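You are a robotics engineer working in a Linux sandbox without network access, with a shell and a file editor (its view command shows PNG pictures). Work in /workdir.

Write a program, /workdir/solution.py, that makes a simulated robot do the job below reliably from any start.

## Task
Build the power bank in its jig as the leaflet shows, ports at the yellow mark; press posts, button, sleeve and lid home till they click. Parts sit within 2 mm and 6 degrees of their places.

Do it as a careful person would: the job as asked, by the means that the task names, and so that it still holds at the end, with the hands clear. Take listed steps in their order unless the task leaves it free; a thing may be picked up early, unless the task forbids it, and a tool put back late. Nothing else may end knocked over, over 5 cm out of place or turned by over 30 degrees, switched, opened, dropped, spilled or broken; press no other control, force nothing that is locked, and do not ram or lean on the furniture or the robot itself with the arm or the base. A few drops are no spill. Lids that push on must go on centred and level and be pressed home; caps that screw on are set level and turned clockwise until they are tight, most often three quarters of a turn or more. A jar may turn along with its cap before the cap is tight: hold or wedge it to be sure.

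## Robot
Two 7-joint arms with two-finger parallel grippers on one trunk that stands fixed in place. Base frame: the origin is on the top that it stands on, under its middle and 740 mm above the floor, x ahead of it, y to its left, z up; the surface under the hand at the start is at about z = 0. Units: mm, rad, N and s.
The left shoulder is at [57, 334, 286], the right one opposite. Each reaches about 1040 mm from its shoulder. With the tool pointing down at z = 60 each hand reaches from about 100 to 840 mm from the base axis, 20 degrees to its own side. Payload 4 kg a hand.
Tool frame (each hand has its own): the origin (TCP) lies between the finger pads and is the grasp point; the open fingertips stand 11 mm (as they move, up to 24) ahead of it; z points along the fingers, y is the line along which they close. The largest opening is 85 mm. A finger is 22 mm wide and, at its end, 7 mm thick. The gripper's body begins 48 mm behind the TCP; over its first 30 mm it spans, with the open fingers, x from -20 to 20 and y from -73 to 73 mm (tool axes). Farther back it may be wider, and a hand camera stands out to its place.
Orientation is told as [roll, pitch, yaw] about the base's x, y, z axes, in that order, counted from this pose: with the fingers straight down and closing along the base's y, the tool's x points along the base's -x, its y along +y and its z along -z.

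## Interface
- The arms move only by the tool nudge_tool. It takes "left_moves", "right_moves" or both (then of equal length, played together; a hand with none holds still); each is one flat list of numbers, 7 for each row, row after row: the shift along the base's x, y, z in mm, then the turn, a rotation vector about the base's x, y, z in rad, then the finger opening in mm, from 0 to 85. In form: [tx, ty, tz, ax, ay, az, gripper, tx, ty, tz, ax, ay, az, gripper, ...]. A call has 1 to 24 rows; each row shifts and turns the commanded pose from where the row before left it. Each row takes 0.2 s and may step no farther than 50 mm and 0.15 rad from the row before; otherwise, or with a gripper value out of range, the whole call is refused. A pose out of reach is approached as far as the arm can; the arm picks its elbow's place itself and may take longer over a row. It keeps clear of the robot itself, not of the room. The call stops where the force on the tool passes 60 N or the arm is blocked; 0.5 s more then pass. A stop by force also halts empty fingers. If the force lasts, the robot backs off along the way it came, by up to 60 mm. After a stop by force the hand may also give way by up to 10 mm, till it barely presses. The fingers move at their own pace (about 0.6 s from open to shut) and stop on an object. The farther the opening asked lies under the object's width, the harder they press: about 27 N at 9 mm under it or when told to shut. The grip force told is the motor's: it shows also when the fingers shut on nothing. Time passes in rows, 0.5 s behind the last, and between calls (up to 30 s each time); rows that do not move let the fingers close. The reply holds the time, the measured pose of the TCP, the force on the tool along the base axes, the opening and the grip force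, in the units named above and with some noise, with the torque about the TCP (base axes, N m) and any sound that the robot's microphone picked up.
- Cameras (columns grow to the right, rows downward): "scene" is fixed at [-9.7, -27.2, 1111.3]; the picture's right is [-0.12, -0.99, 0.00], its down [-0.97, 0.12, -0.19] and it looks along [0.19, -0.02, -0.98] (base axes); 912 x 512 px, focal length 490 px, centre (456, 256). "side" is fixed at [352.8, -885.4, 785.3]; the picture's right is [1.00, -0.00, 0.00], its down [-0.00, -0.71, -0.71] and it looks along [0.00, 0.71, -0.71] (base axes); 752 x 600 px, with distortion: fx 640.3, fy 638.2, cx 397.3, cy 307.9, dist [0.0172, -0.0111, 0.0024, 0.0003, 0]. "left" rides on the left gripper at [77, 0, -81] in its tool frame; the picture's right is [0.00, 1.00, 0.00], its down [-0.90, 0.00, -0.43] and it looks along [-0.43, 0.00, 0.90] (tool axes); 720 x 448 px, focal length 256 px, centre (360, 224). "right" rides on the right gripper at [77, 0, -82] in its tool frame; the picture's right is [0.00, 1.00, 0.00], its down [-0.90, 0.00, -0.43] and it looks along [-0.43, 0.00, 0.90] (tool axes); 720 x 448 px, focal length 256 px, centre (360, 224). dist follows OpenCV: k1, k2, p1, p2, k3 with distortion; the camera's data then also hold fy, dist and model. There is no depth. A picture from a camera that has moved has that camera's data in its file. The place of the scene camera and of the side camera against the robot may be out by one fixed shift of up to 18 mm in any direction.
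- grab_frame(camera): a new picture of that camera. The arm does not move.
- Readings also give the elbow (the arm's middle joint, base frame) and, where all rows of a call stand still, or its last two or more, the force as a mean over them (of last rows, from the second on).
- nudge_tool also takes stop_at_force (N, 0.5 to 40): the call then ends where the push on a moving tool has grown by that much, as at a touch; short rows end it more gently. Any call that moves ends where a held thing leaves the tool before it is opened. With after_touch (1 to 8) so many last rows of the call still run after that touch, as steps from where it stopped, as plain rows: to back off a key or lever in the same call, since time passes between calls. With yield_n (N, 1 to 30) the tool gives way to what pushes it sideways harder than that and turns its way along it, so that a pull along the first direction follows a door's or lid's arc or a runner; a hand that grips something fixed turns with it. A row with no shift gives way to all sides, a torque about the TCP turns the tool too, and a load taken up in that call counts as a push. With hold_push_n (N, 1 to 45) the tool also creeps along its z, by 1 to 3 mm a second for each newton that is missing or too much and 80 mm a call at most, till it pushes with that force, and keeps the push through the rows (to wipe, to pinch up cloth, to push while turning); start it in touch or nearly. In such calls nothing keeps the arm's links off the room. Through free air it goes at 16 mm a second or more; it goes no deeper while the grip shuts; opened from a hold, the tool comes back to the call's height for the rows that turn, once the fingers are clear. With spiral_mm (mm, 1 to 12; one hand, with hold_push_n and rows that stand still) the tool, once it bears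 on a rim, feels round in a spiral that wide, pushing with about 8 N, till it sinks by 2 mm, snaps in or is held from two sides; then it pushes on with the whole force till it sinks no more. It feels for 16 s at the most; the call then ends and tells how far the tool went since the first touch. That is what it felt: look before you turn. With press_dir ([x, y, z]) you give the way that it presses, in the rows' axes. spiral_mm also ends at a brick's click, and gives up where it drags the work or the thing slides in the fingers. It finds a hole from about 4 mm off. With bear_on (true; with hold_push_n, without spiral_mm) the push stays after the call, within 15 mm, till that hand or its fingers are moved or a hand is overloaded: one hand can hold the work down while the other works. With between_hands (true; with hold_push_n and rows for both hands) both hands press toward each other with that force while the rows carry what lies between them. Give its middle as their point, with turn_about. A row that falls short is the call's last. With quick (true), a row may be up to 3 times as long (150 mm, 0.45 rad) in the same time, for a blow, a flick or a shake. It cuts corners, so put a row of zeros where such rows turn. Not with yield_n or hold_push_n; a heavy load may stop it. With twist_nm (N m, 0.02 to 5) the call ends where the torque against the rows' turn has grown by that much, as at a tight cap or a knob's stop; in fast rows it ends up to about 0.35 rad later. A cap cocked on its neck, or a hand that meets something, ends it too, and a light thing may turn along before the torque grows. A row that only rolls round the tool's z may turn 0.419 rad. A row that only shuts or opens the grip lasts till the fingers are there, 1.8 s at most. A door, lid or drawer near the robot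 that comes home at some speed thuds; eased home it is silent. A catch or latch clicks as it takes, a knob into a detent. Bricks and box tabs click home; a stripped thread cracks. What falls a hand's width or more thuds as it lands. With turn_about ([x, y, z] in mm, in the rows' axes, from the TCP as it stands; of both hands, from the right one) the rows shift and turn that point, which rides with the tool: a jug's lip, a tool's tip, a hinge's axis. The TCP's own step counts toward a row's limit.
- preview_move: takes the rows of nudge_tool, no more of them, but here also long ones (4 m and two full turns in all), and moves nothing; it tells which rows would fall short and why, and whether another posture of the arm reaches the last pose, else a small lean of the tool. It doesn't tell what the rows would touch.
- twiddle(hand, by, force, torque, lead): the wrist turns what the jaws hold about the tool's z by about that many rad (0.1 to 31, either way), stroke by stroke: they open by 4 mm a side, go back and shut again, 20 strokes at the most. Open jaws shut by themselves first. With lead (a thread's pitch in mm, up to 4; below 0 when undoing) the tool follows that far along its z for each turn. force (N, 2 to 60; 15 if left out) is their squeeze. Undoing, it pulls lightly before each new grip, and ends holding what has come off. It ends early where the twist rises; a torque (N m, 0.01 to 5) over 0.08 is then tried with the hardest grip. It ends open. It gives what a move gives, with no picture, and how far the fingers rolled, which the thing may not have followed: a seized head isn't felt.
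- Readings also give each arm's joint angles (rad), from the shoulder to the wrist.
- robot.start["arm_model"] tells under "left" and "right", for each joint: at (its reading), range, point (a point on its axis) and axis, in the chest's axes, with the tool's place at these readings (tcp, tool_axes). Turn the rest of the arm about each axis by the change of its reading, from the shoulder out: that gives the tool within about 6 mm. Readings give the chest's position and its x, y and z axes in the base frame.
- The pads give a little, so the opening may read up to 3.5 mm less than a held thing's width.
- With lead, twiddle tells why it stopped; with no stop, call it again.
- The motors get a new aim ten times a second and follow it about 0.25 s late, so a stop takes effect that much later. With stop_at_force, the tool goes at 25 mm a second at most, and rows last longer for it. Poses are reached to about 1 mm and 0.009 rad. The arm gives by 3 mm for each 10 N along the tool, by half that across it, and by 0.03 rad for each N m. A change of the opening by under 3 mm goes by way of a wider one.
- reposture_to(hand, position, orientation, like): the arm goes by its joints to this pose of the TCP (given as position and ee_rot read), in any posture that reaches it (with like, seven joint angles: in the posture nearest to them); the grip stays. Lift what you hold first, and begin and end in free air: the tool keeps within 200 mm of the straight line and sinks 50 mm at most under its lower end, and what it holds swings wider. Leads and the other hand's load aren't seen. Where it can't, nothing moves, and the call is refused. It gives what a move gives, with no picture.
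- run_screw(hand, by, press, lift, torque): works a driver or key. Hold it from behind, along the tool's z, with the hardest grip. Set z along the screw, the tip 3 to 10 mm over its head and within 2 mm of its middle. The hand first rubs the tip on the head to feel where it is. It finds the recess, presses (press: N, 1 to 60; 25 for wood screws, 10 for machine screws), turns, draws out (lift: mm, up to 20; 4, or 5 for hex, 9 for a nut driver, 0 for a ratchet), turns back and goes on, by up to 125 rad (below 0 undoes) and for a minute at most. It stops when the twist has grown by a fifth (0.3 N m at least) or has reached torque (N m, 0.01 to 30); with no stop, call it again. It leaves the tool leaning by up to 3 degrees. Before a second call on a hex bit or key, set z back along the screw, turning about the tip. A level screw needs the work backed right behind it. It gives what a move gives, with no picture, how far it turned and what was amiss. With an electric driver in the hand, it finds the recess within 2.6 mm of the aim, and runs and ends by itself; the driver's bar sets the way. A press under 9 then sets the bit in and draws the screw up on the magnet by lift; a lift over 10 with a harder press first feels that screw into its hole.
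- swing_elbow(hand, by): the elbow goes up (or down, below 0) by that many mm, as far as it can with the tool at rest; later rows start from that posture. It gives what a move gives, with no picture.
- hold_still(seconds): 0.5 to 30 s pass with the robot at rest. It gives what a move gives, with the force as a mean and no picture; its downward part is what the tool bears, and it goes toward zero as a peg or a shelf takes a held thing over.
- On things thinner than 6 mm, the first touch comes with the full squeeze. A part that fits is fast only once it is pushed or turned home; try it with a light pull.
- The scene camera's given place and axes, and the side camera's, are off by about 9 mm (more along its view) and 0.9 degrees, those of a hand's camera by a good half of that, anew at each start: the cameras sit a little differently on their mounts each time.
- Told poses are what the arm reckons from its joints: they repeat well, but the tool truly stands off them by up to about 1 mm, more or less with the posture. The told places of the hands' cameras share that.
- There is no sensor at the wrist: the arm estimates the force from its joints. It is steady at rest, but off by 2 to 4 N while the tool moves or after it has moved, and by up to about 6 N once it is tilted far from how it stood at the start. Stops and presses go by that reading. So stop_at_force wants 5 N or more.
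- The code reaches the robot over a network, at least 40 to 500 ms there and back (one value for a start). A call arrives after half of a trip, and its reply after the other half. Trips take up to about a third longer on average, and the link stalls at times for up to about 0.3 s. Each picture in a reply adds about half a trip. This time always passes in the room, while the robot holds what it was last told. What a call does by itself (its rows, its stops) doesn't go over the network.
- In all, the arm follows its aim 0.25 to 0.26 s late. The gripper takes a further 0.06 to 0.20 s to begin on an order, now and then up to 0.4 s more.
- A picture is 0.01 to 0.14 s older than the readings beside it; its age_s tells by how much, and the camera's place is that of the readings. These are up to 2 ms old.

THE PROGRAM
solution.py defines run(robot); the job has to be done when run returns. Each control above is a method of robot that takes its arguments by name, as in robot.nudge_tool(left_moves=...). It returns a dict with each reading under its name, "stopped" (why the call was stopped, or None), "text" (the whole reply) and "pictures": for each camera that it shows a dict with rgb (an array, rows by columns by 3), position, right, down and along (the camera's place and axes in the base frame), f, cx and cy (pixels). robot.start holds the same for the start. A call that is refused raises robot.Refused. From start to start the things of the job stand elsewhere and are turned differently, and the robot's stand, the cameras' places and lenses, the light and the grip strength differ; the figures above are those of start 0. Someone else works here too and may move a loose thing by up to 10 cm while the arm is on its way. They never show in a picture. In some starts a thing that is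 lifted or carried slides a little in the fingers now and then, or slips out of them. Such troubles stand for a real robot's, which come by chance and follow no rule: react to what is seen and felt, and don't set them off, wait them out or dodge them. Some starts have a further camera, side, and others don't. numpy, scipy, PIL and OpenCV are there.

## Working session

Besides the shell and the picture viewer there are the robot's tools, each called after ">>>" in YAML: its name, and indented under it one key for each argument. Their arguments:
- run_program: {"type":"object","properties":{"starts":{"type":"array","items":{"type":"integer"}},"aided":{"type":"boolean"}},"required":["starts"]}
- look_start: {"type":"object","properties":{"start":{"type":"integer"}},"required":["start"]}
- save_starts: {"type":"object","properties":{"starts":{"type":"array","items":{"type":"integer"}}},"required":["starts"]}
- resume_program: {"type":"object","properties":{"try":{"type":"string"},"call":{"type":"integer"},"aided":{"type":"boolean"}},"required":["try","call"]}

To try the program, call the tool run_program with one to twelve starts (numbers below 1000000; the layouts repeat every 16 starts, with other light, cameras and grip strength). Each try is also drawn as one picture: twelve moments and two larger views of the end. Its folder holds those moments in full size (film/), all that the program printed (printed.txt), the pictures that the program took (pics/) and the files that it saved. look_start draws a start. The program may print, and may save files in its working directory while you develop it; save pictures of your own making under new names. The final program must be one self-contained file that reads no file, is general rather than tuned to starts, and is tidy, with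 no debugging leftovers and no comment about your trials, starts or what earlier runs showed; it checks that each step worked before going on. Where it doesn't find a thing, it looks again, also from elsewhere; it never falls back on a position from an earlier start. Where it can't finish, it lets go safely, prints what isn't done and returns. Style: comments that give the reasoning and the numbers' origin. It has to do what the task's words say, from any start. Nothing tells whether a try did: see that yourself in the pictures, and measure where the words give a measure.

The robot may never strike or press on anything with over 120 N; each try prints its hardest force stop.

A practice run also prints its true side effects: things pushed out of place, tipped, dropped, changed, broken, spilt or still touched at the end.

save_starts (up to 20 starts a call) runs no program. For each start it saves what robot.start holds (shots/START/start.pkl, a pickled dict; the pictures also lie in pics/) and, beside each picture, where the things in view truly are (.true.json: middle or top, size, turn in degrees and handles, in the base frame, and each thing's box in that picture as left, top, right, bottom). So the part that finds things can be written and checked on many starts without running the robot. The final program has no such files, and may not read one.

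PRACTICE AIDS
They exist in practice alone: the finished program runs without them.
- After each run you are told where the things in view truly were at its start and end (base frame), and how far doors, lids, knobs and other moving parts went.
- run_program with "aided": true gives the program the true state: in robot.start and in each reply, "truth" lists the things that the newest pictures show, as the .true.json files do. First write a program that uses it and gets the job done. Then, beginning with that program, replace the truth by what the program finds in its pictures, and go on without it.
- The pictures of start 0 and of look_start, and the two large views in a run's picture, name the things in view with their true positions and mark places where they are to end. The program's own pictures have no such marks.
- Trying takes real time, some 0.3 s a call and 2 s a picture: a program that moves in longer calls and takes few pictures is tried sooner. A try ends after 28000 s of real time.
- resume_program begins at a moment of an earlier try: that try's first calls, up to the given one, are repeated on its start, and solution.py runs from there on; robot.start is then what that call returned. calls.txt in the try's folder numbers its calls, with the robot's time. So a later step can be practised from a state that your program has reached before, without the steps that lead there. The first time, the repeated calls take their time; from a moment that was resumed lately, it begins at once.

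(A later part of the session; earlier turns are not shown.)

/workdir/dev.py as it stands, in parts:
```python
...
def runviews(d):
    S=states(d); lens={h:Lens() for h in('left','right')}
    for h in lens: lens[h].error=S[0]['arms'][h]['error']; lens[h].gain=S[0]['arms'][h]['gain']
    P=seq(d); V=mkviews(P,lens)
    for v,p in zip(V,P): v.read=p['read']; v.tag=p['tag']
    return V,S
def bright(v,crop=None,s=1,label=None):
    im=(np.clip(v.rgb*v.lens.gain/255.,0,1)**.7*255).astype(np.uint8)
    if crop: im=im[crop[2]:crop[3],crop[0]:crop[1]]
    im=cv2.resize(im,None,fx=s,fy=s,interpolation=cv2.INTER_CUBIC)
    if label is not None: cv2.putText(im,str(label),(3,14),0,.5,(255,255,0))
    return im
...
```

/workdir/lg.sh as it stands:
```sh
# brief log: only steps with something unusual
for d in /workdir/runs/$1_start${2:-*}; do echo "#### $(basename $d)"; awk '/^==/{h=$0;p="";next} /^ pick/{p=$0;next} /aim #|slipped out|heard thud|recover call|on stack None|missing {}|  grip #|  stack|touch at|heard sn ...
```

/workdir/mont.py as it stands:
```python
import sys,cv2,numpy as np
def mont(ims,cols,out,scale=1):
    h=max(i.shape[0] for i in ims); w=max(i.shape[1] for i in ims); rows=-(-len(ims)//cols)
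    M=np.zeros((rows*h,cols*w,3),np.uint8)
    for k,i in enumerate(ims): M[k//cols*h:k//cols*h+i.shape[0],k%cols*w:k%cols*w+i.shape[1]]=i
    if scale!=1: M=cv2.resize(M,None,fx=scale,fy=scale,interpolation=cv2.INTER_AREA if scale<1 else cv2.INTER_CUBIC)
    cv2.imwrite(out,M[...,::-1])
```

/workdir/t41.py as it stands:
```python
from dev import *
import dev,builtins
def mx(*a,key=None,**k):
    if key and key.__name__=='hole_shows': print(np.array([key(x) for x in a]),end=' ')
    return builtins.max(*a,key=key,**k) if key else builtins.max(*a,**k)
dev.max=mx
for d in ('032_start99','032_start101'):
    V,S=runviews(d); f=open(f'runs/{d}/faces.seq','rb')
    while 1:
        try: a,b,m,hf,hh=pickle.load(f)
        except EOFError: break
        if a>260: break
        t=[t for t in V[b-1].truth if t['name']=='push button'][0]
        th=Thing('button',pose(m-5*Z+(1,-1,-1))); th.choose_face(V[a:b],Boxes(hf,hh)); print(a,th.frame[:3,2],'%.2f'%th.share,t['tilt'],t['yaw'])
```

>>> run_program:
  starts: [112,113,114,115,118,119,120,121]
  aided: true

```text
start 112: the program ran to its end; ended at 1257 s after 816 calls; force stops 0; side effects: none; picture: runs/033_start112/film.png
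truly, at the start (base frame, mm): case foot middle [151.0, 155.0, 10.0], turned -177.0 degrees; minus rail middle [307.0, 122.0, 17.0], turned -90.0 degrees; deep cell spacer middle [373.0, 122.0, 18.0], turned -90.0 degrees; shallow cell spacer middle [583.0, 218.0, 6.0], turned -103.0 degrees; plus rail middle [241.0, -322.0, 17.0], turned -90.0 degrees; charging board middle [212.0, -357.0, 14.0], turned 88.0 degrees; round cell middle [168.0, 248.0, 9.0], turned 90.0 degrees; round cell middle [447.0, 81.0, 42.0], turned -7.0 degrees; round cell middle [170.0, 111.0, 34.0], turned -153.0 degrees; round cell middle [375.0, -405.0, 42.0], turned 142.0 degrees; round cell middle [397.0, -547.0, 34.0], turned 110.0 degrees; round cell middle [409.0, -169.0, 42.0], turned -97.0 degrees; brass post middle [415.0, 252.0, 53.0], turned -90.0 degrees; brass post middle [415.0, -452.0, 53.0], turned -90.0 degrees; push button middle [181.0, -101.0, 5.0], turned 18.0 degrees; case sleeve middle [526.0, -412.0, 49.0], turned 7.0 degrees
truly, at the end (base frame, mm): case foot middle [330.0, -101.0, 27.0], turned -90.0 degrees; minus rail middle [330.0, -101.0, 34.0], turned -90.0 degrees; deep cell spacer middle [329.0, -101.0, 46.0], turned -90.0 degrees; shallow cell spacer middle [329.0, -101.0, 97.0], turned 90.0 degrees; plus rail middle [329.0, -101.0, 106.0], turned -90.0 degrees; charging board middle [330.0, -101.0, 114.0], turned -90.0 degrees; round cell middle [330.0, -156.0, 70.0], turned 78.0 degrees; round cell middle [329.0, -112.0, 70.0], turned -67.0 degrees; round cell middle [330.0, -134.0, 70.0], turned -138.0 degrees; round cell middle [330.0, -90.0, 70.0], turned -113.0 degrees; round cell middle [330.0, -68.0, 70.0], turned -130.0 degrees; round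 cell middle [329.0, -46.0, 70.0], turned -37.0 degrees; brass post middle [330.0, -174.0, 69.0], turned -165.0 degrees; brass post middle [330.0, -28.0, 69.0], turned 16.0 degrees; push button middle [329.0, -149.0, 117.0], turned 23.0 degrees; case sleeve middle [330.0, -101.0, 72.0], turned 90.0 degrees

start 113: the program ran to its end; ended at 1355 s after 796 calls; force stops 0; side effects: bank key is still touched; picture: runs/033_start113/film.png
truly, at the start (base frame, mm): case foot middle [243.0, 241.0, 12.0], turned 10.0 degrees; minus rail middle [357.0, 222.0, 17.0], turned -90.0 degrees; deep cell spacer middle [423.0, 222.0, 18.0], turned -90.0 degrees; shallow cell spacer middle [482.0, 228.0, 14.0], turned 89.0 degrees; plus rail middle [291.0, -222.0, 17.0], turned -90.0 degrees; charging board middle [249.0, -426.0, 6.0], turned -176.0 degrees; round cell middle [259.0, 112.0, 42.0], turned 124.0 degrees; round cell middle [322.0, 425.0, 9.0], turned 179.0 degrees; round cell middle [305.0, 131.0, 42.0], turned -81.0 degrees; round cell middle [393.0, -415.0, 34.0], turned 152.0 degrees; round cell middle [607.0, -335.0, 34.0], turned -157.0 degrees; round cell middle [455.0, -96.0, 42.0], turned 171.0 degrees; brass post middle [465.0, 352.0, 53.0], turned -90.0 degrees; brass post middle [465.0, -352.0, 53.0], turned -90.0 degrees; push button middle [219.0, 97.0, 5.0], turned 147.0 degrees; case sleeve middle [402.0, -279.0, 52.0], turned -11.0 degrees
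truly, at the end (base frame, mm): case foot middle [381.0, 0.0, 27.0], turned 90.0 degrees; minus rail middle [381.0, -1.0, 34.0], turned -90.0 degrees; deep cell spacer middle [381.0, 0.0, 46.0], turned -90.0 degrees; shallow cell spacer middle [381.0, -1.0, 97.0], turned 90.0 degrees; plus rail middle [381.0, -1.0, 106.0], turned -90.0 degrees; charging board middle [381.0, 0.0, 114.0], turned -90.0 degrees; round cell middle [381.0, -34.0, 70.0], turned 80.0 degrees; round cell middle [381.0, -55.0, 70.0], turned 168.0 degrees; round cell middle [380.0, -12.0, 70.0], turned -126.0 degrees; round cell middle [380.0, 55.0, 70.0], turned -103.0 degrees; round cell middle [381.0, 11.0, 70.0], turned -67.0 degrees; round cell middle [380.0, 33.0, 70.0], turned -129.0 degrees; brass post middle [381.0, 73.0, 69.0], turned 180.0 degrees; brass post middle [381.0, -73.0, 69.0], turned 0.0 degrees; push button middle [448.0, -98.0, 143.0], turned -91.0 degrees; case sleeve middle [402.0, -279.0, 52.0], turned -11.0 degrees

start 114: the program ran to its end; ended at 1360 s after 814 calls; force stops 0; side effects: none; picture: runs/033_start114/film.png
truly, at the start (base frame, mm): case foot middle [241.0, 272.0, 13.0], turned -90.0 degrees; minus rail middle [307.0, 272.0, 17.0], turned -90.0 degrees; deep cell spacer middle [454.0, 458.0, 12.0], turned -177.0 degrees; shallow cell spacer middle [439.0, 272.0, 14.0], turned -90.0 degrees; plus rail middle [241.0, -172.0, 17.0], turned -90.0 degrees; charging board middle [183.0, -81.0, 11.0], turned -100.0 degrees; round cell middle [224.0, 427.0, 42.0], turned 125.0 degrees; round cell middle [172.0, 234.0, 34.0], turned -70.0 degrees; round cell middle [207.0, 385.0, 42.0], turned 120.0 degrees; round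 cell middle [411.0, -361.0, 34.0], turned -171.0 degrees; round cell middle [333.0, -111.0, 42.0], turned 58.0 degrees; round cell middle [449.0, -261.0, 42.0], turned -173.0 degrees; brass post middle [415.0, 402.0, 53.0], turned -90.0 degrees; brass post middle [415.0, -302.0, 53.0], turned -90.0 degrees; push button middle [224.0, 111.0, 13.0], turned 72.0 degrees; case sleeve middle [454.0, -43.0, 52.0], turned 96.0 degrees
truly, at the end (base frame, mm): case foot middle [330.0, 51.0, 27.0], turned -90.0 degrees; minus rail middle [331.0, 51.0, 34.0], turned -90.0 degrees; deep cell spacer middle [331.0, 50.0, 46.0], turned 90.0 degrees; shallow cell spacer middle [331.0, 50.0, 97.0], turned -90.0 degrees; plus rail middle [331.0, 50.0, 106.0], turned -90.0 degrees; charging board middle [331.0, 51.0, 114.0], turned -90.0 degrees; round cell middle [331.0, 39.0, 70.0], turned 6.0 degrees; round cell middle [331.0, -5.0, 70.0], turned -115.0 degrees; round cell middle [331.0, 17.0, 70.0], turned 15.0 degrees; round cell middle [331.0, 84.0, 70.0], turned -80.0 degrees; round cell middle [331.0, 106.0, 70.0], turned 103.0 degrees; round cell middle [330.0, 62.0, 70.0], turned -99.0 degrees; brass post middle [330.0, 124.0, 69.0], turned 164.0 degrees; brass post middle [331.0, -22.0, 69.0], turned 0.0 degrees; push button middle [331.0, 3.0, 117.0], turned -143.0 degrees; case sleeve middle [330.0, 51.0, 72.0], turned 90.0 degrees

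start 115: the program ran to its end; ended at 1465 s after 771 calls; force stops 0; side effects: bank key is still touched; picture: runs/033_start115/film.png
truly, at the start (base frame, mm): case foot middle [291.0, 222.0, 13.0], turned -90.0 degrees; minus rail middle [357.0, 222.0, 17.0], turned -90.0 degrees; deep cell spacer middle [423.0, 222.0, 18.0], turned -90.0 degrees; shallow cell spacer middle [489.0, 222.0, 14.0], turned -90.0 degrees; plus rail middle [291.0, -222.0, 17.0], turned -90.0 degrees; charging board middle [281.0, -424.0, 6.0], turned -22.0 degrees; round cell middle [205.0, 155.0, 34.0], turned -170.0 degrees; round cell middle [502.0, 75.0, 42.0], turned 176.0 degrees; round cell middle [646.0, 300.0, 34.0], turned 169.0 degrees; round cell middle [199.0, -332.0, 34.0], turned 171.0 degrees; round cell middle [424.0, -419.0, 34.0], turned 4.0 degrees; round cell middle [501.0, -364.0, 42.0], turned 83.0 degrees; brass post middle [465.0, 352.0, 53.0], turned -90.0 degrees; brass post middle [465.0, -352.0, 53.0], turned -90.0 degrees; push button middle [318.0, -117.0, 13.0], turned -135.0 degrees; case sleeve middle [185.0, -26.0, 15.0], turned 80.0 degrees
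truly, at the end (base frame, mm): case foot middle [381.0, 1.0, 27.0], turned -90.0 degrees; minus rail middle [381.0, 1.0, 34.0], turned -90.0 degrees; deep cell spacer middle [381.0, 0.0, 46.0], turned -90.0 degrees; shallow cell spacer middle [381.0, 0.0, 97.0], turned -90.0 degrees; plus rail middle [381.0, 1.0, 106.0], turned -90.0 degrees; charging board middle [381.0, 1.0, 114.0], turned -90.0 degrees; round cell middle [381.0, -32.0, 70.0], turned -154.0 degrees; round cell middle [381.0, 11.0, 70.0], turned 116.0 degrees; round cell middle [381.0, -11.0, 70.0], turned 79.0 degrees; round cell middle [381.0, -55.0, 70.0], turned 81.0 degrees; round cell middle [381.0, 56.0, 70.0], turned 100.0 degrees; round cell middle [381.0, 34.0, 70.0], turned 179.0 degrees; brass post middle [381.0, 74.0, 69.0], turned -180.0 degrees; brass post middle [381.0, -72.0, 69.0], turned 0.0 degrees; push button middle [380.0, 138.0, 142.0], turned -147.0 degrees; case sleeve middle [185.0, -26.0, 15.0], turned 80.0 degrees

start 118: the program ran to its end; ended at 1357 s after 773 calls; force stops 0; side effects: none; picture: runs/033_start118/film.png
truly, at the start (base frame, mm): case foot middle [206.0, 202.0, 10.0], turned -1.0 degrees; minus rail middle [357.0, 222.0, 17.0], turned -90.0 degrees; deep cell spacer middle [423.0, 222.0, 18.0], turned -90.0 degrees; shallow cell spacer middle [548.0, 321.0, 11.0], turned 66.0 degrees; plus rail middle [291.0, -222.0, 17.0], turned -90.0 degrees; charging board middle [481.0, -430.0, 6.0], turned 160.0 degrees; round cell middle [191.0, 281.0, 34.0], turned -92.0 degrees; round cell middle [211.0, 66.0, 34.0], turned -155.0 degrees; round cell middle [293.0, 424.0, 9.0], turned 178.0 degrees; round cell middle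 [159.0, -269.0, 9.0], turned 70.0 degrees; round cell middle [221.0, -314.0, 9.0], turned -91.0 degrees; round cell middle [486.0, -300.0, 42.0], turned 40.0 degrees; brass post middle [465.0, 352.0, 53.0], turned -90.0 degrees; brass post middle [465.0, -352.0, 53.0], turned -90.0 degrees; push button middle [474.0, 105.0, 13.0], turned 31.0 degrees; case sleeve middle [301.0, -37.0, 52.0], turned -85.0 degrees
truly, at the end (base frame, mm): case foot middle [381.0, 0.0, 27.0], turned 90.0 degrees; minus rail middle [381.0, 0.0, 34.0], turned -90.0 degrees; deep cell spacer middle [381.0, 0.0, 46.0], turned -90.0 degrees; shallow cell spacer middle [381.0, 0.0, 97.0], turned -90.0 degrees; plus rail middle [381.0, 0.0, 106.0], turned -90.0 degrees; charging board middle [381.0, 0.0, 114.0], turned -90.0 degrees; round cell middle [382.0, 11.0, 70.0], turned 13.0 degrees; round cell middle [382.0, 33.0, 70.0], turned -144.0 degrees; round cell middle [381.0, -54.0, 70.0], turned -11.0 degrees; round cell middle [382.0, -33.0, 70.0], turned 12.0 degrees; round cell middle [382.0, -10.0, 70.0], turned -79.0 degrees; round cell middle [382.0, 55.0, 70.0], turned 129.0 degrees; brass post middle [381.0, -73.0, 69.0], turned 0.0 degrees; push button middle [453.0, 276.0, 13.0], turned 35.0 degrees; case sleeve middle [301.0, -37.0, 52.0], turned -85.0 degrees; case lid middle [423.0, -222.0, 13.0], turned -90.0 degrees

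start 119: the program ran to its end; ended at 1356 s after 721 calls; force stops 0; side effects: none; picture: runs/033_start119/film.png
truly, at the start (base frame, mm): case foot middle [191.0, 222.0, 13.0], turned -90.0 degrees; minus rail middle [257.0, 222.0, 17.0], turned -90.0 degrees; deep cell spacer middle [323.0, 222.0, 18.0], turned -90.0 degrees; shallow cell spacer middle [389.0, 222.0, 14.0], turned -90.0 degrees; plus rail middle [191.0, -222.0, 17.0], turned -90.0 degrees; charging board middle [133.0, -57.0, 11.0], turned -70.0 degrees; round cell middle [464.0, 279.0, 9.0], turned 87.0 degrees; round cell middle [73.0, 222.0, 34.0], turned -9.0 degrees; round cell middle [123.0, 427.0, 9.0], turned -180.0 degrees; round cell middle [549.0, -304.0, 34.0], turned -60.0 degrees; round cell middle [252.0, -146.0, 42.0], turned -49.0 degrees; round cell middle [300.0, -159.0, 42.0], turned 91.0 degrees; brass post middle [365.0, 352.0, 53.0], turned -90.0 degrees; brass post middle [365.0, -352.0, 53.0], turned -90.0 degrees; push button middle [305.0, -201.0, 13.0], turned -20.0 degrees; case sleeve middle [390.0, -182.0, 52.0], turned -96.0 degrees
truly, at the end (base frame, mm): case foot middle [280.0, 1.0, 27.0], turned -90.0 degrees; minus rail middle [281.0, 0.0, 34.0], turned -90.0 degrees; deep cell spacer middle [281.0, 1.0, 46.0], turned -90.0 degrees; shallow cell spacer middle [281.0, 1.0, 97.0], turned -90.0 degrees; plus rail middle [281.0, 1.0, 106.0], turned -90.0 degrees; charging board middle [281.0, 1.0, 114.0], turned -90.0 degrees; round cell middle [281.0, -32.0, 70.0], turned -146.0 degrees; round cell middle [281.0, -10.0, 70.0], turned -10.0 degrees; round cell middle [281.0, -54.0, 70.0], turned -134.0 degrees; round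 cell middle [281.0, 56.0, 70.0], turned 31.0 degrees; round cell middle [281.0, 12.0, 70.0], turned -79.0 degrees; round cell middle [281.0, 34.0, 70.0], turned 150.0 degrees; brass post middle [280.0, 74.0, 69.0], turned -180.0 degrees; brass post middle [281.0, -72.0, 69.0], turned 8.0 degrees; push button middle [348.0, 182.0, 13.0], turned 59.0 degrees; case sleeve middle [390.0, -182.0, 52.0], turned -96.0 degrees

start 120: the program ran to its end; ended at 1424 s after 834 calls; force stops 0; side effects: none; picture: runs/033_start120/film.png
truly, at the start (base frame, mm): case foot middle [208.0, 236.0, 10.0], turned 0.0 degrees; minus rail middle [357.0, 222.0, 17.0], turned -90.0 degrees; deep cell spacer middle [243.0, 8.0, 14.0], turned -90.0 degrees; shallow cell spacer middle [588.0, 324.0, 6.0], turned -102.0 degrees; plus rail middle [291.0, -222.0, 17.0], turned -90.0 degrees; charging board middle [315.0, -61.0, 14.0], turned -91.0 degrees; round cell middle [471.0, 259.0, 42.0], turned 118.0 degrees; round cell middle [299.0, 188.0, 42.0], turned 30.0 degrees; round cell middle [461.0, 63.0, 42.0], turned 51.0 degrees; round cell middle [424.0, -154.0, 42.0], turned -69.0 degrees; round cell middle [401.0, -232.0, 42.0], turned -103.0 degrees; round cell middle [138.0, -250.0, 34.0], turned -153.0 degrees; brass post middle [465.0, 352.0, 53.0], turned -90.0 degrees; brass post middle [465.0, -352.0, 53.0], turned -90.0 degrees; push button middle [568.0, -244.0, 5.0], turned -53.0 degrees; case sleeve middle [489.0, -222.0, 52.0], turned -90.0 degrees
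truly, at the end (base frame, mm): case foot middle [381.0, 0.0, 27.0], turned 90.0 degrees; minus rail middle [381.0, 0.0, 34.0], turned -90.0 degrees; deep cell spacer middle [381.0, 0.0, 46.0], turned -90.0 degrees; shallow cell spacer middle [381.0, 0.0, 97.0], turned 90.0 degrees; plus rail middle [381.0, 0.0, 106.0], turned -90.0 degrees; charging board middle [380.0, 1.0, 114.0], turned -90.0 degrees; round cell middle [381.0, 55.0, 70.0], turned 43.0 degrees; round cell middle [381.0, -33.0, 70.0], turned -30.0 degrees; round cell middle [381.0, -11.0, 70.0], turned -9.0 degrees; round cell middle [381.0, 11.0, 70.0], turned -9.0 degrees; round cell middle [381.0, 33.0, 70.0], turned -28.0 degrees; round cell middle [381.0, -54.0, 70.0], turned 72.0 degrees; brass post middle [381.0, 73.0, 69.0], turned -180.0 degrees; brass post middle [381.0, -73.0, 69.0], turned 0.0 degrees; push button middle [450.0, -199.0, 13.0], turned 82.0 degrees; case sleeve middle [489.0, -222.0, 52.0], turned -90.0 degrees

start 121: the program ran to its end; ended at 1379 s after 829 calls; force stops 0; side effects: bank lid is still touched; picture: runs/033_start121/film.png
truly, at the start (base frame, mm): case foot middle [638.0, 319.0, 5.0], turned -66.0 degrees; minus rail middle [357.0, 222.0, 17.0], turned -90.0 degrees; deep cell spacer middle [466.0, 57.0, 18.0], turned 85.0 degrees; shallow cell spacer middle [177.0, 207.0, 6.0], turned 94.0 degrees; plus rail middle [291.0, -222.0, 17.0], turned -90.0 degrees; charging board middle [234.0, -24.0, 12.0], turned -126.0 degrees; round cell middle [496.0, 301.0, 42.0], turned -114.0 degrees; round cell middle [299.0, 152.0, 42.0], turned -135.0 degrees; round cell middle [307.0, 432.0, 10.0], turned -178.0 degrees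; round cell middle [589.0, -331.0, 34.0], turned 125.0 degrees; round cell middle [385.0, -446.0, 34.0], turned -13.0 degrees; round cell middle [209.0, -154.0, 34.0], turned -149.0 degrees; brass post middle [465.0, 352.0, 53.0], turned -90.0 degrees; brass post middle [465.0, -352.0, 53.0], turned -90.0 degrees; push button middle [488.0, -104.0, 13.0], turned -178.0 degrees; case sleeve middle [489.0, -222.0, 52.0], turned -90.0 degrees
truly, at the end (base frame, mm): case foot middle [380.0, 1.0, 27.0], turned -90.0 degrees; minus rail middle [380.0, 0.0, 34.0], turned -90.0 degrees; deep cell spacer middle [380.0, 1.0, 46.0], turned 89.0 degrees; shallow cell spacer middle [380.0, 1.0, 97.0], turned -91.0 degrees; plus rail middle [380.0, 1.0, 106.0], turned -91.0 degrees; charging board middle [380.0, 1.0, 114.0], turned -91.0 degrees; round cell middle [381.0, -11.0, 70.0], turned 165.0 degrees; round cell middle [380.0, -54.0, 70.0], turned 95.0 degrees; round cell middle [380.0, 12.0, 70.0], turned -145.0 degrees; round cell middle [382.0, 56.0, 70.0], turned 100.0 degrees; round cell middle [380.0, -32.0, 70.0], turned -168.0 degrees; brass post middle [381.0, 74.0, 69.0], turned 180.0 degrees; brass post middle [380.0, -72.0, 69.0], turned 0.0 degrees; push button middle [380.0, -47.0, 117.0], turned 58.0 degrees; case sleeve middle [380.0, 1.0, 72.0], turned -90.0 degrees; case lid middle [423.0, -222.0, 51.0], turned -90.0 degrees
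```

```bash
cd /workdir; sh lg.sh 033 | cut -c1-150 | head -150
```

```text
#### 033_start112
survey 17 of 17 [ 329.73 -100.05   22.01] pics 26 []
== cell 55  t=596 call=400 pic=103
 pick right [167 247   9] c6.2 g2.1 o14 q0.73
 handover [322 113 243] [ 0.59  0.29 -0.75] call 415
  sweep right [322 113 243]
== button 48  t=817 call=568 pic=141
  FACE #141-144 [ 180 -101    4] [0. 0. 1.] q0.76 [] truth 181 -101 z-22--11 y18 t0
 pick left [ 180 -101    4] c2.8 g0.0 o14 q0.76
  TOSS
 SET DOWN call 602
 pick left [344 184  14] c5.6 g1.5 o14 q0.57
>> button: the button is not where it was seen
  found button [386 105  12] [ 0. -0.  1.] q0.59 truth 387 105 z-16--2 y107 t90
  FACE #159-163 [386 104  13] [0.96 0.3  0.  ] q0.77 [] truth 387 105 z-16--2 y107 t90
 pick left [386 104  13] c4.2 g2.0 o14 q0.77
 SET DOWN call 679
  FACE #167-171 [450 140  12] [0. 0. 1.] q0.80 [] truth 450 140 z-14--3 y83 t0
== lid 0  t=1203 call=779 pic=187
 pick right [ 225 -529    5] c3.5 g1.0 o14 q0.69
>> The power bank is built.
end t=1256 real=1311 cpu=134
#### 033_start113
survey 17 of 17 [379.33   0.24  22.01] pics 26 []
== post 73  t=233 call=122 pic=42
 pick right [ 464 -351   52] c2.0 g0.0 o14 q0.66
  MISS at 8.5 (aim 4.5) truth 380 -73 z19-108 y0 t0
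  MISS at 8.9 (aim 4.5) truth 380 -72 z18-107 y0 t0
== minus rail 0  t=318 call=182 pic=53
 pick left [356 222  17] c3.7 g0.0 o14 q0.82
  PRESS call 222
== cell 55  t=666 call=420 pic=107
 pick left [321 424   8] c6.7 g3.7 o14 q0.71
  draw out [-1.1 -43.8 52.8|-399 9 0]
 handover [ 241 -106  235] [-0.44 -0.86 -0.26] call 436
  sweep left [ 241 -106  235]
== plus rail 0  t=816 call=529 pic=127
 pick left [ 290 -221   17] c3.4 g0.0 o14 q0.74
  draw out [0.0 -26.9 48.9|-399 0 0]
== button 48  t=907 call=604 pic=145
  FACE #145-148 [218  96   4] [-0. -0.  1.] q0.72 [] truth 219 97 z-22--11 y147 t0
 pick right [218  96   4] c2.6 g0.0 o14 q0.72
  TOSS
 SET DOWN call 639
 pick right [ 313 -143   14] c14.6 g1.0 o9 q0.54
>> button: the button is not where it was seen
  found button [ 329 -145   12] [ 0. -0.  1.] q0.63 truth 331 -145 z-16--2 y-46 t90
  FACE #163-167 [ 330 -145   12] [0.72 0.69 0.03] q0.64 [] truth 331 -145 z-16--2 y-46 t90
 pick right [ 330 -145   12] c19.7 g3.2 o14 q0.64
  draw out [-42.6 45.5 9.5|73 68 0]
 SET DOWN call 717
  sweep right [ 307 -206  160]
  FACE #171-174 [ 313 -225   13] [-0.66  0.75  0.01] q0.17 [] truth 319 -234 z-14--3 y-116 t180
 pick right [ 313 -225   13] c9.4 g3.1 o5 q0.17
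>> button: the button is not where it was seen
  found button [ 318 -233   14] [ 0. -0.  1.] q0.67 truth 319 -234 z-14--3 y-116 t180
  FACE #181-184 [ 318 -233   14] [ 0. -0. -1.] q0.70 [] truth 319 -234 z-14--3 y-116 t180
 pick right [ 318 -233   14] c7.0 g2.0 o14 q0.70
 SET DOWN call 795
STOPPED
end t=1354 real=1506 cpu=167
#### 033_start114
  side deep spacer [215 187] up 0.0 TURNED
survey 17 of 17 [329.59  50.77  22.  ] pics 26 []
== post 73  t=294 call=154 pic=51
 pick right [ 414 -301   52] c2.0 g0.0 o14 q0.71
  MISS at 7.5 (aim 4.5) truth 329 -20 z20-109 y0 t0
== deep spacer 0  t=403 call=229 pic=67
 pick left [452 458  11] c4.8 g0.7 o14 q0.62
 handover [ 350 -116  244] [ 0.18 -0.33 -0.93] call 246
== cell -11  t=605 call=348 pic=94
 pick right [ 448 -260   42] c2.1 g0.0 o14 q0.55
  MISS at 33.0 (aim 28.5) truth 330 63 z43-110 y-98 t0
  MISS at 33.8 (aim 28.5) truth 330 63 z43-110 y-99 t0
== plus rail 0  t=853 call=525 pic=135
 pick left [ 240 -171   17] c3.0 g0.0 o14 q0.84
  PRESS call 561
== button 48  t=943 call=601 pic=154
  FACE #154-157 [223 111  13] [-0. -0.  1.] q0.81 [] truth 224 111 z-14--3 y72 t0
 pick right [223 111  13] c2.7 g0.0 o14 q0.81
  TOSS
 SET DOWN call 635
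 pick right [ 341 -136   14] c2.8 g1.0 o14 q0.57
>> button: the button is not where it was seen
  found button [ 338 -143   12] [-0. -0.  1.] q0.68 truth 339 -144 z-16--1 y30 t90
  FACE #172-176 [ 338 -143   13] [ 0.49 -0.87 -0.01] q0.74 [] truth 339 -144 z-16--1 y30 t90
 pick right [ 338 -143   13] c7.4 g3.1 o14 q0.74
 SET DOWN call 713
  FACE #180-184 [ 379 -139   13] [-0.  0.  1.] q0.75 [] truth 380 -140 z-14--3 y147 t0
== lid 0  t=1347 call=810 pic=200
 pick left [  39 -188    4] c4.3 g1.0 o14 q0.63
STOPPED
end t=1359 real=1502 cpu=132
#### 033_start115
survey 17 of 17 [380.55   0.81  22.01] pics 26 []
== minus rail 0  t=310 call=155 pic=49
 pick left [356 221  17] c3.8 g0.0 o14 q0.82
  PRESS call 190
== deep spacer 0  t=380 call=196 pic=59
 pick left [422 221  17] c2.3 g0.0 o14 q0.80
  GRIP #61 [-0.1 0.4 3.3|0 0 0] q0.67 w24.0  [ 1.2  0.8 -0.2]
== cell -33  t=490 call=264 pic=75
 pick right [ 501 -364   42] c2.1 g0.0 o14 q0.67
   !stop reposture_to stopped (right hand): the held thing left the tool; the commanded pose is now the measured one
>> cell: the right arm was stopped (stopped (right hand): the held thing left the tool; the commanded pose is now the measured one)
  found cell [ 509 -254   42] [ 0.01 -0.01  1.  ] q0.76 truth 509 -255 z-14-53 y104 t0
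== shallow spacer 0  t=805 call=452 pic=118
 pick left [488 221  13] c2.3 g0.0 o14 q0.81
  GRIP #121 [0.1 0.3 3.0|0 2 0] q0.58 w24.0 searched [ 1.1  0.7 -0.1]
== button 48  t=959 call=553 pic=145
  FACE #145-149 [ 318 -116   12] [-0.  0.  1.] q0.80 [] truth 318 -117 z-14--3 y-135 t0
 pick right [ 318 -116   12] c2.5 g0.0 o14 q0.80
  TOSS
 SET DOWN call 589
 pick right [ 348 -183   14] c10.0 g1.5 o5 q0.49
   !stop nudge_tool stopped in row 1 (right hand): the held thing left the tool; the commanded pose is now the measured one
>> button: the fingers did not close properly on the button
  found button [ 341 -178   11] [-0. -0.  1.] q0.61 truth 341 -178 z-15--2 y-162 t90
  FACE #165-169 [ 341 -178   13] [-0.3   0.95  0.02] q0.63 [] truth 341 -178 z-15--2 y-162 t90
 pick left [ 341 -178   13] c8.3 g4.2 o14 q0.63
 SET DOWN call 679
  FACE #173-177 [337 180  15] [0.93 0.37 0.07] q0.24 [] truth 334 180 z-14--3 y138 t90
 pick left [337 180  15] c6.5 g4.6 o14 q0.24
>> button: the fingers did not close properly on the button
  found button [323 184  12] [-0.  0.  1.] q0.61 truth 324 185 z-16--1 y142 t90
  FACE #185-189 [323 184  13] [-0.61 -0.79 -0.01] q0.73 [] truth 324 185 z-16--1 y142 t90
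 pick left [323 184  13] c7.3 g3.1 o14 q0.73
 SET DOWN call 769
STOPPED
end t=1464 real=1502 cpu=133
#### 033_start118
survey 17 of 17 [380.74  -0.2   22.  ] pics 26 []
== post 73  t=237 call=125 pic=42
 pick right [ 465 -352   53] c2.0 g0.0 o14 q0.59
>> post: the post does not sit in the fingers as it should
== minus rail 0  t=283 call=164 pic=53
 pick left [357 221  17] c3.7 g0.0 o14 q0.84
  PRESS call 203
== cell 11  t=526 call=340 pic=93
 pick right [ 221 -314    8] c5.6 g3.1 o14 q0.64
 handover [ 326 -168  246] [-0.25  0.62 -0.75] call 356
== cell 33  t=625 call=393 pic=104
 pick right [ 159 -269    8] c6.5 g3.7 o14 q0.51
 handover [ 325 -174  245] [-0.25  0.62 -0.74] call 409
== cell 55  t=716 call=444 pic=115
 pick right [293 423   8] c17.3 g3.7 o14 q0.75
  draw out [-1.6 -54.5 34.9|-249 7 0]
 handover [ 325 -174  245] [-0.25  0.62 -0.74] call 462
   !stop reposture_to stopped (right hand): the held thing left the tool; the commanded pose is now the measured one
>> cell: the right arm was stopped (stopped (right hand): the held thing left the tool; the commanded pose is now the measured one)
```

```bash
cd /workdir && sh lg.sh 033 | cut -c1-150 | tail -n +151 | head -120; sed -i "s/for d in ('032_start99','032_start101')/for d in [d[5:] for d in sorted(glob.glob('runs\/033_*'))]/; s/        th=Thing/        if t['tilt']<45: continue\n        th=Thing/; s/print(a,th/print(d[9:],a,th/" t41.py; python t41.py
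```

```text
  found cell [379 142  17] [0.   1.   0.01] q0.58 truth 379 143 z-15-5 y-8 t90
 pick left [379 142  17] c4.8 g1.1 o14 q0.58
 handover [ 234 -118  238] [ 0.02 -0.43 -0.9 ] call 491
== plus rail 0  t=926 call=562 pic=143
 pick left [ 291 -222   17] c3.4 g0.0 o14 q0.69
  draw out [-0.0 -62.1 16.3|-99 0 0]
== board 0  t=967 call=600 pic=152
 pick right [ 481 -430    6] c2.2 g0.0 o14 q0.66
  GRIP #154 [16.9 -0.3 31.1|5 782 -11] q0.53 w6.8 searched [ 3.2 -1.   5.8]
 SET DOWN call 616
 pick left [ 205 -180    6] c3.1 g0.0 o14 q0.53
   !stop nudge_tool stopped in row 3 (left hand): the held thing left the tool; the commanded pose is now the measured one
>> board: the left hand did not get there (stopped in row 3 (left hand): the held thing left the tool; the commanded pose is now the measured one)
  found board [ 205 -177    6] [-0. -0.  1.] q0.46 truth 205 -177 z-22--9 y-87 t0
== button 48  t=1170 call=688 pic=171
  FACE #171-175 [474 104  12] [-0.  0.  1.] q0.76 [] truth 474 105 z-14--3 y31 t0
 pick left [474 104  12] c2.2 g0.0 o14 q0.76
  TOSS
 SET DOWN call 725
 pick left [484 184  14] c6.1 g2.5 o13 q0.49
>> button: the button is not where it was seen
  found button [453 275  11] [-0.  0.  1.] q0.64 truth 453 276 z-15--2 y35 t90
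STOPPED
end t=1356 real=1501 cpu=175
#### 033_start119
  side board [147 -71 -31 147 -26 147 -72 147] up 1.0 TURNED
survey 17 of 17 [279.74   0.46  22.  ] pics 26 []
== foot 0  t=133 call=56 pic=26
 pick left [189 222  12] c5.6 g2.0 o14 q0.83
  GRIP #40 [-2.1 0.3 -0.8|-10 -46 -1] q0.44 w30.0  [-2.5  0.1 -0.2]
  PRESS call 112
== cell 33  t=718 call=395 pic=102
 pick left [463 279   8] c3.9 g1.1 o14 q0.75
 handover [ 320 -115  238] [ 0.34 -0.25 -0.91] call 410
== cell 55  t=808 call=447 pic=113
 pick left [121 426   9] c27.9 g3.5 o5 q0.66
 handover [320 159 238] [ 0.22 -0.18 -0.96] call 463
== button 48  t=1065 call=603 pic=151
  FACE #151-155 [ 304 -200   12] [-0.  0.  1.] q0.74 [] truth 305 -201 z-14--3 y-20 t0
 pick left [ 304 -200   12] c3.2 g0.0 o14 q0.74
  TOSS
 SET DOWN call 639
 pick left [379 184  14] c5.1 g1.5 o14 q0.47
>> button: the button is not where it was seen
  found button [372 181  11] [0. 0. 1.] q0.64 truth 374 181 z-16--2 y170 t90
  FACE #170-174 [373 182  13] [-0.15 -0.99 -0.  ] q0.74 [] truth 374 181 z-16--2 y170 t90
 pick left [373 182  13] c8.9 g3.1 o13 q0.74
 SET DOWN call 716
STOPPED
end t=1355 real=1500 cpu=134
#### 033_start120
survey 17 of 17 [380.81   2.15  22.  ] pics 26 []
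== button 48  t=783 call=532 pic=136
  FACE #136-138 [ 569 -242    4] [-0.  0.  1.] q0.79 [] truth 568 -244 z-22--11 y-53 t0
 pick right [ 569 -242    4] c4.3 g2.0 o14 q0.79
  TOSS
 SET DOWN call 561
 pick right [ 485 -102   14] c7.3 g2.0 o9 q0.57
>> button: the fingers did not close properly on the button
  found button [496 -98  12] [ 0. -0.  1.] q0.65 truth 496 -100 z-16--2 y-1 t90
  FACE #154-158 [495 -99  13] [-0.06  1.    0.02] q0.64 [] truth 496 -100 z-16--2 y-1 t90
 pick right [495 -99  13] c12.9 g3.1 o5 q0.64
>> button: the fingers did not close properly on the button
  found button [ 450 -197   12] [-0. -0.  1.] q0.68 truth 450 -199 z-16--1 y82 t90
  FACE #166-170 [ 449 -198   13] [ 0.99 -0.13 -0.03] q0.72 [] truth 450 -199 z-16--1 y82 t90
 pick right [ 449 -198   13] c4.1 g1.0 o14 q0.72
>> button: the button is not where it was seen
  found button [ 450 -197   12] [ 0. -0.  1.] q0.65 truth 450 -199 z-16--1 y82 t90
  FACE #178-182 [ 450 -198   13] [ 0.99 -0.15 -0.02] q0.73 [] truth 450 -199 z-16--1 y82 t90
 pick right [ 450 -198   13] c10.1 g1.0 o14 q0.73
>> button: the button is not where it was seen
  found button [ 450 -197   12] [ 0. -0.  1.] q0.64 truth 450 -199 z-16--1 y82 t90
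  FACE #190-194 [ 450 -198   13] [ 0.99 -0.13 -0.03] q0.74 [] truth 450 -199 z-16--1 y82 t90
 pick right [ 450 -198   13] c15.8 g2.5 o14 q0.74
>> button: the button is not where it was seen
  found button [ 450 -197   12] [ 0. -0.  1.] q0.67 truth 450 -199 z-16--1 y82 t90
  FACE #202-206 [ 450 -198   13] [ 0.99 -0.15 -0.03] q0.71 [] truth 450 -199 z-16--1 y82 t90
 pick right [ 450 -198   13] c21.1 g1.0 o14 q0.71
>> button: the button is not where it was seen
  found button [ 450 -197   12] [ 0. -0.  1.] q0.64 truth 450 -199 z-16--1 y82 t90
  FACE #214-218 [ 450 -198   13] [ 0.99 -0.13 -0.04] q0.72 [] truth 450 -199 z-16--1 y82 t90
 pick right [ 450 -198   13] c26.5 g2.5 o14 q0.72
>> button: the button is not where it was seen
STOPPED
end t=1423 real=1508 cpu=156
#### 033_start121
survey 17 of 17 [379.91   0.67  22.  ] pics 26 []
== minus rail 0  t=287 call=158 pic=49
 pick left [356 222  17] c3.7 g0.0 o14 q0.80
  PRESS call 195
== cell -33  t=456 call=277 pic=75
 pick left [496 301  42] c2.1 g0.0 o14 q0.64
   !stop reposture_to stopped (left hand): the held thing left the tool; the commanded pose is now the measured one
>> cell: the left arm was stopped (stopped (left hand): the held thing left the tool; the commanded pose is now the measured one)
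  found cell [481 213  41] [0.   0.01 1.  ] q0.76 truth 482 213 z-14-53 y-150 t0
== cell 33  t=664 call=403 pic=104
 pick left [ 208 -154   32] c3.0 g0.0 o14 q0.65
  GRIP #107 [0.0 -0.3 2.8|5 -1 0] q0.68 w17.9  [-0.5  0.3 -0. ]
== cell 55  t=705 call=433 pic=111
 pick left [305 432   7] c8.1 g2.7 o14 q0.70
  draw out [2.2 -54.5 33.9|-249 -10 0]
 handover [239 170 232] [-0.48 -0.79 -0.38] call 449
== shallow spacer 0  t=796 call=486 pic=122
 pick left [177 206   6] c4.7 g2.0 o14 q0.70
  GRIP #125 [2.0 -0.2 2.1|-1 0 1] q0.62 w24.2  [ 0.6 -0.1 -1.2]
== button 48  t=939 call=591 pic=149
  FACE #149-153 [ 488 -103   12] [-0.  0.  1.] q0.79 [] truth 488 -104 z-14--3 y-178 t0
 pick right [ 488 -103   12] c2.2 g0.0 o14 q0.79
  TOSS
 SET DOWN call 627
 pick right [ 313 -183   14] c2.8 g1.0 o14 q0.66
  feel: left 6.5 [ 323.6 -194.7   34.9] [-1.6 -1.3  0.7]
>> button: the fingers met something on their way to the button
  found button [ 317 -188   12] [ 0. -0.  1.] q0.84 truth 318 -189 z-14--3 y47 t0
  FACE #169-173 [ 317 -188   12] [0. 0. 1.] q0.80 [] truth 318 -189 z-14--3 y47 t0
 pick right [ 317 -188   12] c3.9 g1.0 o5 q0.80
   !stop reposture_to stopped (right hand): the held thing left the tool; the commanded pose is now the measured one
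>> button: the right arm was stopped (stopped (right hand): the held thing left the tool; the commanded pose is now the measured one)
  found button [ 354 -134   13] [ 0. -0.  1.] q0.86 truth 355 -135 z-14--3 y76 t0
  FACE #182-186 [ 354 -134   12] [-0.  0.  1.] q0.80 [] truth 355 -135 z-14--3 y76 t0
[ 0.13 -0.12] 112 159 [0.96 0.3  0.  ] 0.77 90 107.0
[ 0.05 -0.06] 113 163 [0.72 0.69 0.02] 0.64 90 -46.0
[0.   1.68] 113 171 [-0. -0. -1.] 0.68 180 -116.0
[0.   1.58] 113 181 [ 0. -0. -1.] 0.70 180 -116.0
[-0.12 -0.01] 114 172 [ 0.49 -0.87  0.01] 0.74 90 30.0
[-0.06  1.15] 115 165 [-0.3   0.95  0.02] 0.63 90 -162.0
[ 0.49 -0.12] 115 173 [-0.67 -0.74  0.  ] 0.70 90 138.0
[ 1.05 -0.06] 115 185 [-0.61 -0.79 -0.01] 0.73 90 142.0
[ 0.53 -0.06] 119 170 [-0.15 -0.99 -0.  ] 0.74 90 170.0
[-0.06  0.  ] 120 154 [ 0.09  0.99 -0.12] 0.66 90 -1.0
[0.43 0.  ] 120 166 [ 0.99 -0.13 -0.03] 0.71 90 82.0
[0.46 0.  ] 120 178 [ 0.99 -0.15 -0.02] 0.73 90 82.0
[0.31 0.  ] 120 190 [ 0.99 -0.14 -0.03] 0.74 90 82.0
[0.29 0.  ] 120 202 [ 0.99 -0.15 -0.03] 0.72 90 82.0
[0.4 0. ] 120 214 [ 0.99 -0.13 -0.04] 0.73 90 82.0
```

```bash
cd /workdir && sed -n '/== foot/,/== post/p' runs/033_start119/log.txt | cut -c1-120; sed -n '/== post 73/,/== minus/p' runs/033_start118/log.txt | cut -c1-120;  sed -n '/== board/,/== button/p' runs/033_start118/log.txt | cut -c1-120; cat > t42.py <<'E'
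from dev import *
ims=[]
V,S=runviews('033_start120'); ims+=[bright(V[n],label=n,s=.7) for n in (160,171,183,195)]
V,S=runviews('033_start119'); ims+=[bright(V[n],label=n,s=.7) for n in (33,40)]
mont(ims,2,'/tmp/a.png')
E
python t42.py
```

```text
== foot 0  t=133 call=56 pic=26
 pick left [189 222  12] c5.6 g2.0 o14 q0.83
  aim #26 [1.2 0.8 -0.6|2 -28 2] q0.84 truth 191 222 z-14--4 y-90 t0
  aim #27 [-0.1 -0.1 0.4|1 -1 -1] q0.77 truth 191 222 z-14--4 y-90 t0
  side foot [  0 707] up 1.0 
  grip #28 [-0.3 0.0 0.0|2 -2 1] q0.62 w30.0 searched [-1.6 -0.2  0.8]
  grip #29 [-0.0 -0.2 0.3|-1 -2 0] q0.57 w30.0  [-1.5  0.4  1. ]
  grip #30 [0.1 0.0 -0.2|0 2 1] q0.57 w30.0  [-0.6  0.3  1.2]
  grip #31 [-0.0 -0.1 0.1|2 0 -2] q0.59 w30.0  [-1.   0.6  1.4]
  stack [0.5 1.1 -1.5|5 0 3] q0.66
  grip #32 [-0.0 0.1 -0.1|0 0 1] q0.60 w30.0  [-1.3  0.4  0.8]
  stack [0.4 2.0 -1.4|2 1 2] q0.57
  grip #33 [-0.7 0.3 -0.8|0 -20 0] q0.56 w30.0  [-1.3 -0.1 -0.2]
  grip #34 [0.4 0.0 0.3|-2 11 0] q0.55 w30.0 searched [-0.8 -0.2  0.8]
  grip #35 [0.3 -0.0 0.5|0 7 0] q0.62 w30.0  [-1.1  0.4  1.7]
  stack [0.3 1.2 -1.3|4 0 2] q0.55
  touch at 3.2 (aim -0.5) truth 280 1 z10-21 y-90 t0
  grip #36 [0.5 -0.1 -0.2|5 26 -1] q0.68 w30.0  [-0.9  0.5  0.8]
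  grip #37 [-0.0 -0.0 -0.1|0 0 0] q0.63 w30.0  [-0.6 -0.1  1.4]
  grip #38 [-0.1 0.0 0.1|-1 0 1] q0.64 w30.0  [-0.5 -0.   1.2]
  stack [0.4 1.2 -1.4|4 0 3] q0.49
  grip #39 [-0.1 0.0 0.0|0 0 0] q0.62 w30.0  [-0.6 -0.2  0.8]
  touch at 1.5 (aim -25.0) truth 280 1 z0-10 y-90 t0
  GRIP #40 [-2.1 0.3 -0.8|-10 -46 -1] q0.44 w30.0  [-2.5  0.1 -0.2]
  touch at 5.8 (aim -25.0) truth 280 1 z0-10 y-90 t0
  grip #41 [-0.0 0.0 0.1|0 0 0] q0.44 w30.0  [-2.5  0.1 -0.1]
  PRESS call 112
== post -73  t=271 call=118 pic=42
== post 73  t=237 call=125 pic=42
 pick right [ 465 -352   53] c2.0 g0.0 o14 q0.59
  aim #42 [-0.4 0.3 -0.7|0 0 0] q0.65 truth 465 -352 z-14-75 y-90 t0
  aim #43 [-0.0 -0.2 0.3|0 0 0] q0.61 truth 465 -352 z-14-75 y-90 t0
  grip #44 [0.0 0.1 0.1|0 1 0] q0.51 w7.9 searched [-0.1  0.7 -0.2]
  grip #45 [-0.4 -0.2 -0.3|-1 -5 0] q0.43 w7.9 searched [-0.7 -0.  -0. ]
  grip #46 [0.2 0.6 -1.5|13 3 0] q0.35 w7.9 searched [-0.4  1.4 -1.9]
>> post: the post does not sit in the fingers as it should
  recover call 148 pic 48 [([379, -73, 218], 7.9)]
  grip #48 [0.0 -0.3 -0.6|4 1 0] q0.31 w7.9 searched [-0.4  0.9 -2.4]
  grip #49 [-0.0 -0.1 0.1|1 0 0] q0.31 w7.9 searched [ 0.3  0.7 -2.5]
  grip #50 [0.0 -0.1 -0.0|0 0 0] q0.30 w7.9 searched [-0.9  0.7 -2.6]
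  grip #51 [0.1 0.1 -0.1|0 0 0] q0.30 w7.9 searched [-0.1  1.2 -2.2]
  stack [-0.3 -0.4 0.2|0 0 -3] q0.69
  grip #52 [0.0 0.0 0.0|0 0 0] q0.30 w7.9  [  0.3   2.7 -96.2]
  stack [-0.2 -0.4 0.5|0 0 -2] q0.71
   !heard snap
  touch at 3.9 (aim -23.0) truth 379 -73 z16-105 y0 t1
== minus rail 0  t=283 call=164 pic=53
== board 0  t=967 call=600 pic=152
 pick right [ 481 -430    6] c2.2 g0.0 o14 q0.66
  aim #152 [0.6 0.0 -0.1|56 -15 2] q0.39 truth 481 -430 z-22--9 y160 t0
  aim #153 [-1.0 0.8 -0.9|56 -13 0] q0.65 truth 481 -430 z-22--9 y160 t0
  side board [  0 167   0 167   0 167   0 167] up 1.0 
  GRIP #154 [16.9 -0.3 31.1|5 782 -11] q0.53 w6.8 searched [ 3.2 -1.   5.8]
 SET DOWN call 616
 pick left [ 205 -180    6] c3.1 g0.0 o14 q0.53
  aim #155 [0.4 1.0 -0.2|6 63 12] q0.46 truth 206 -179 z-22--9 y-89 t0
  aim #156 [-0.1 -0.2 0.3|3 40 0] q0.55 truth 206 -179 z-22--9 y-89 t0
  side board [ 24 192   0 192   0 192  24 192] up 1.0 
   !stop nudge_tool stopped in row 3 (left hand): the held thing left the tool; the commanded pose is now the measured o
>> board: the left hand did not get there (stopped in row 3 (left hand): the held thing left the tool; the commanded pos
  recover call 640 pic 157 [([205, -151, 54], 0.0)]
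  on stack None
  side board [ -7 203   0 203   0 203  -7 203] up 1.0 
  found board [ 205 -177    6] [-0. -0.  1.] q0.46 truth 205 -177 z-22--9 y-87 t0
  search 36s, effort 1, missing {}
 pick left [ 205 -177    6] c3.1 g0.0 o14 q0.46
  aim #162 [-0.6 0.0 -1.3|0 58 -1] q0.45 truth 205 -177 z-22--9 y-87 t0
  aim #163 [-0.0 0.1 0.3|3 36 0] q0.51 truth 205 -177 z-22--9 y-87 t0
  side board [ 14 193   0 193   0 193  14 193] up 1.0 
  grip #164 [0.3 -0.2 -0.2|-6 -4 0] q0.61 w6.8  [ 0.9 -0.1  0.2]
  grip #165 [-0.1 -0.1 0.1|0 8 0] q0.59 w6.8 searched [ 0.6 -0.1 -0.1]
  grip #166 [-0.0 0.0 0.1|-1 1 0] q0.58 w6.8 searched [ 0.3 -0.1  0. ]
  grip #167 [-0.1 0.1 0.2|2 -2 -1] q0.56 w6.8  [ 0.4 -0.1  0.4]
  stack [0.5 -0.3 0.4|-1 0 -4] q0.69
  grip #168 [-0.0 0.1 0.2|2 -3 1] q0.57 w6.8  [0.8 0.2 0.9]
  stack [0.5 -0.3 0.4|-1 0 -4] q0.69
  grip #169 [0.0 0.1 -0.1|11 -1 -3] q0.59 w6.8  [0.2 0.  0. ]
  touch at 85.2 (aim 61.0) truth 381 0 z86-99 y-90 t1
  grip #170 [0.0 -0.2 -0.0|-14 -1 3] q0.58 w6.8  [ 0.6 -0.5  0.2]
== button 48  t=1170 call=688 pic=171
```

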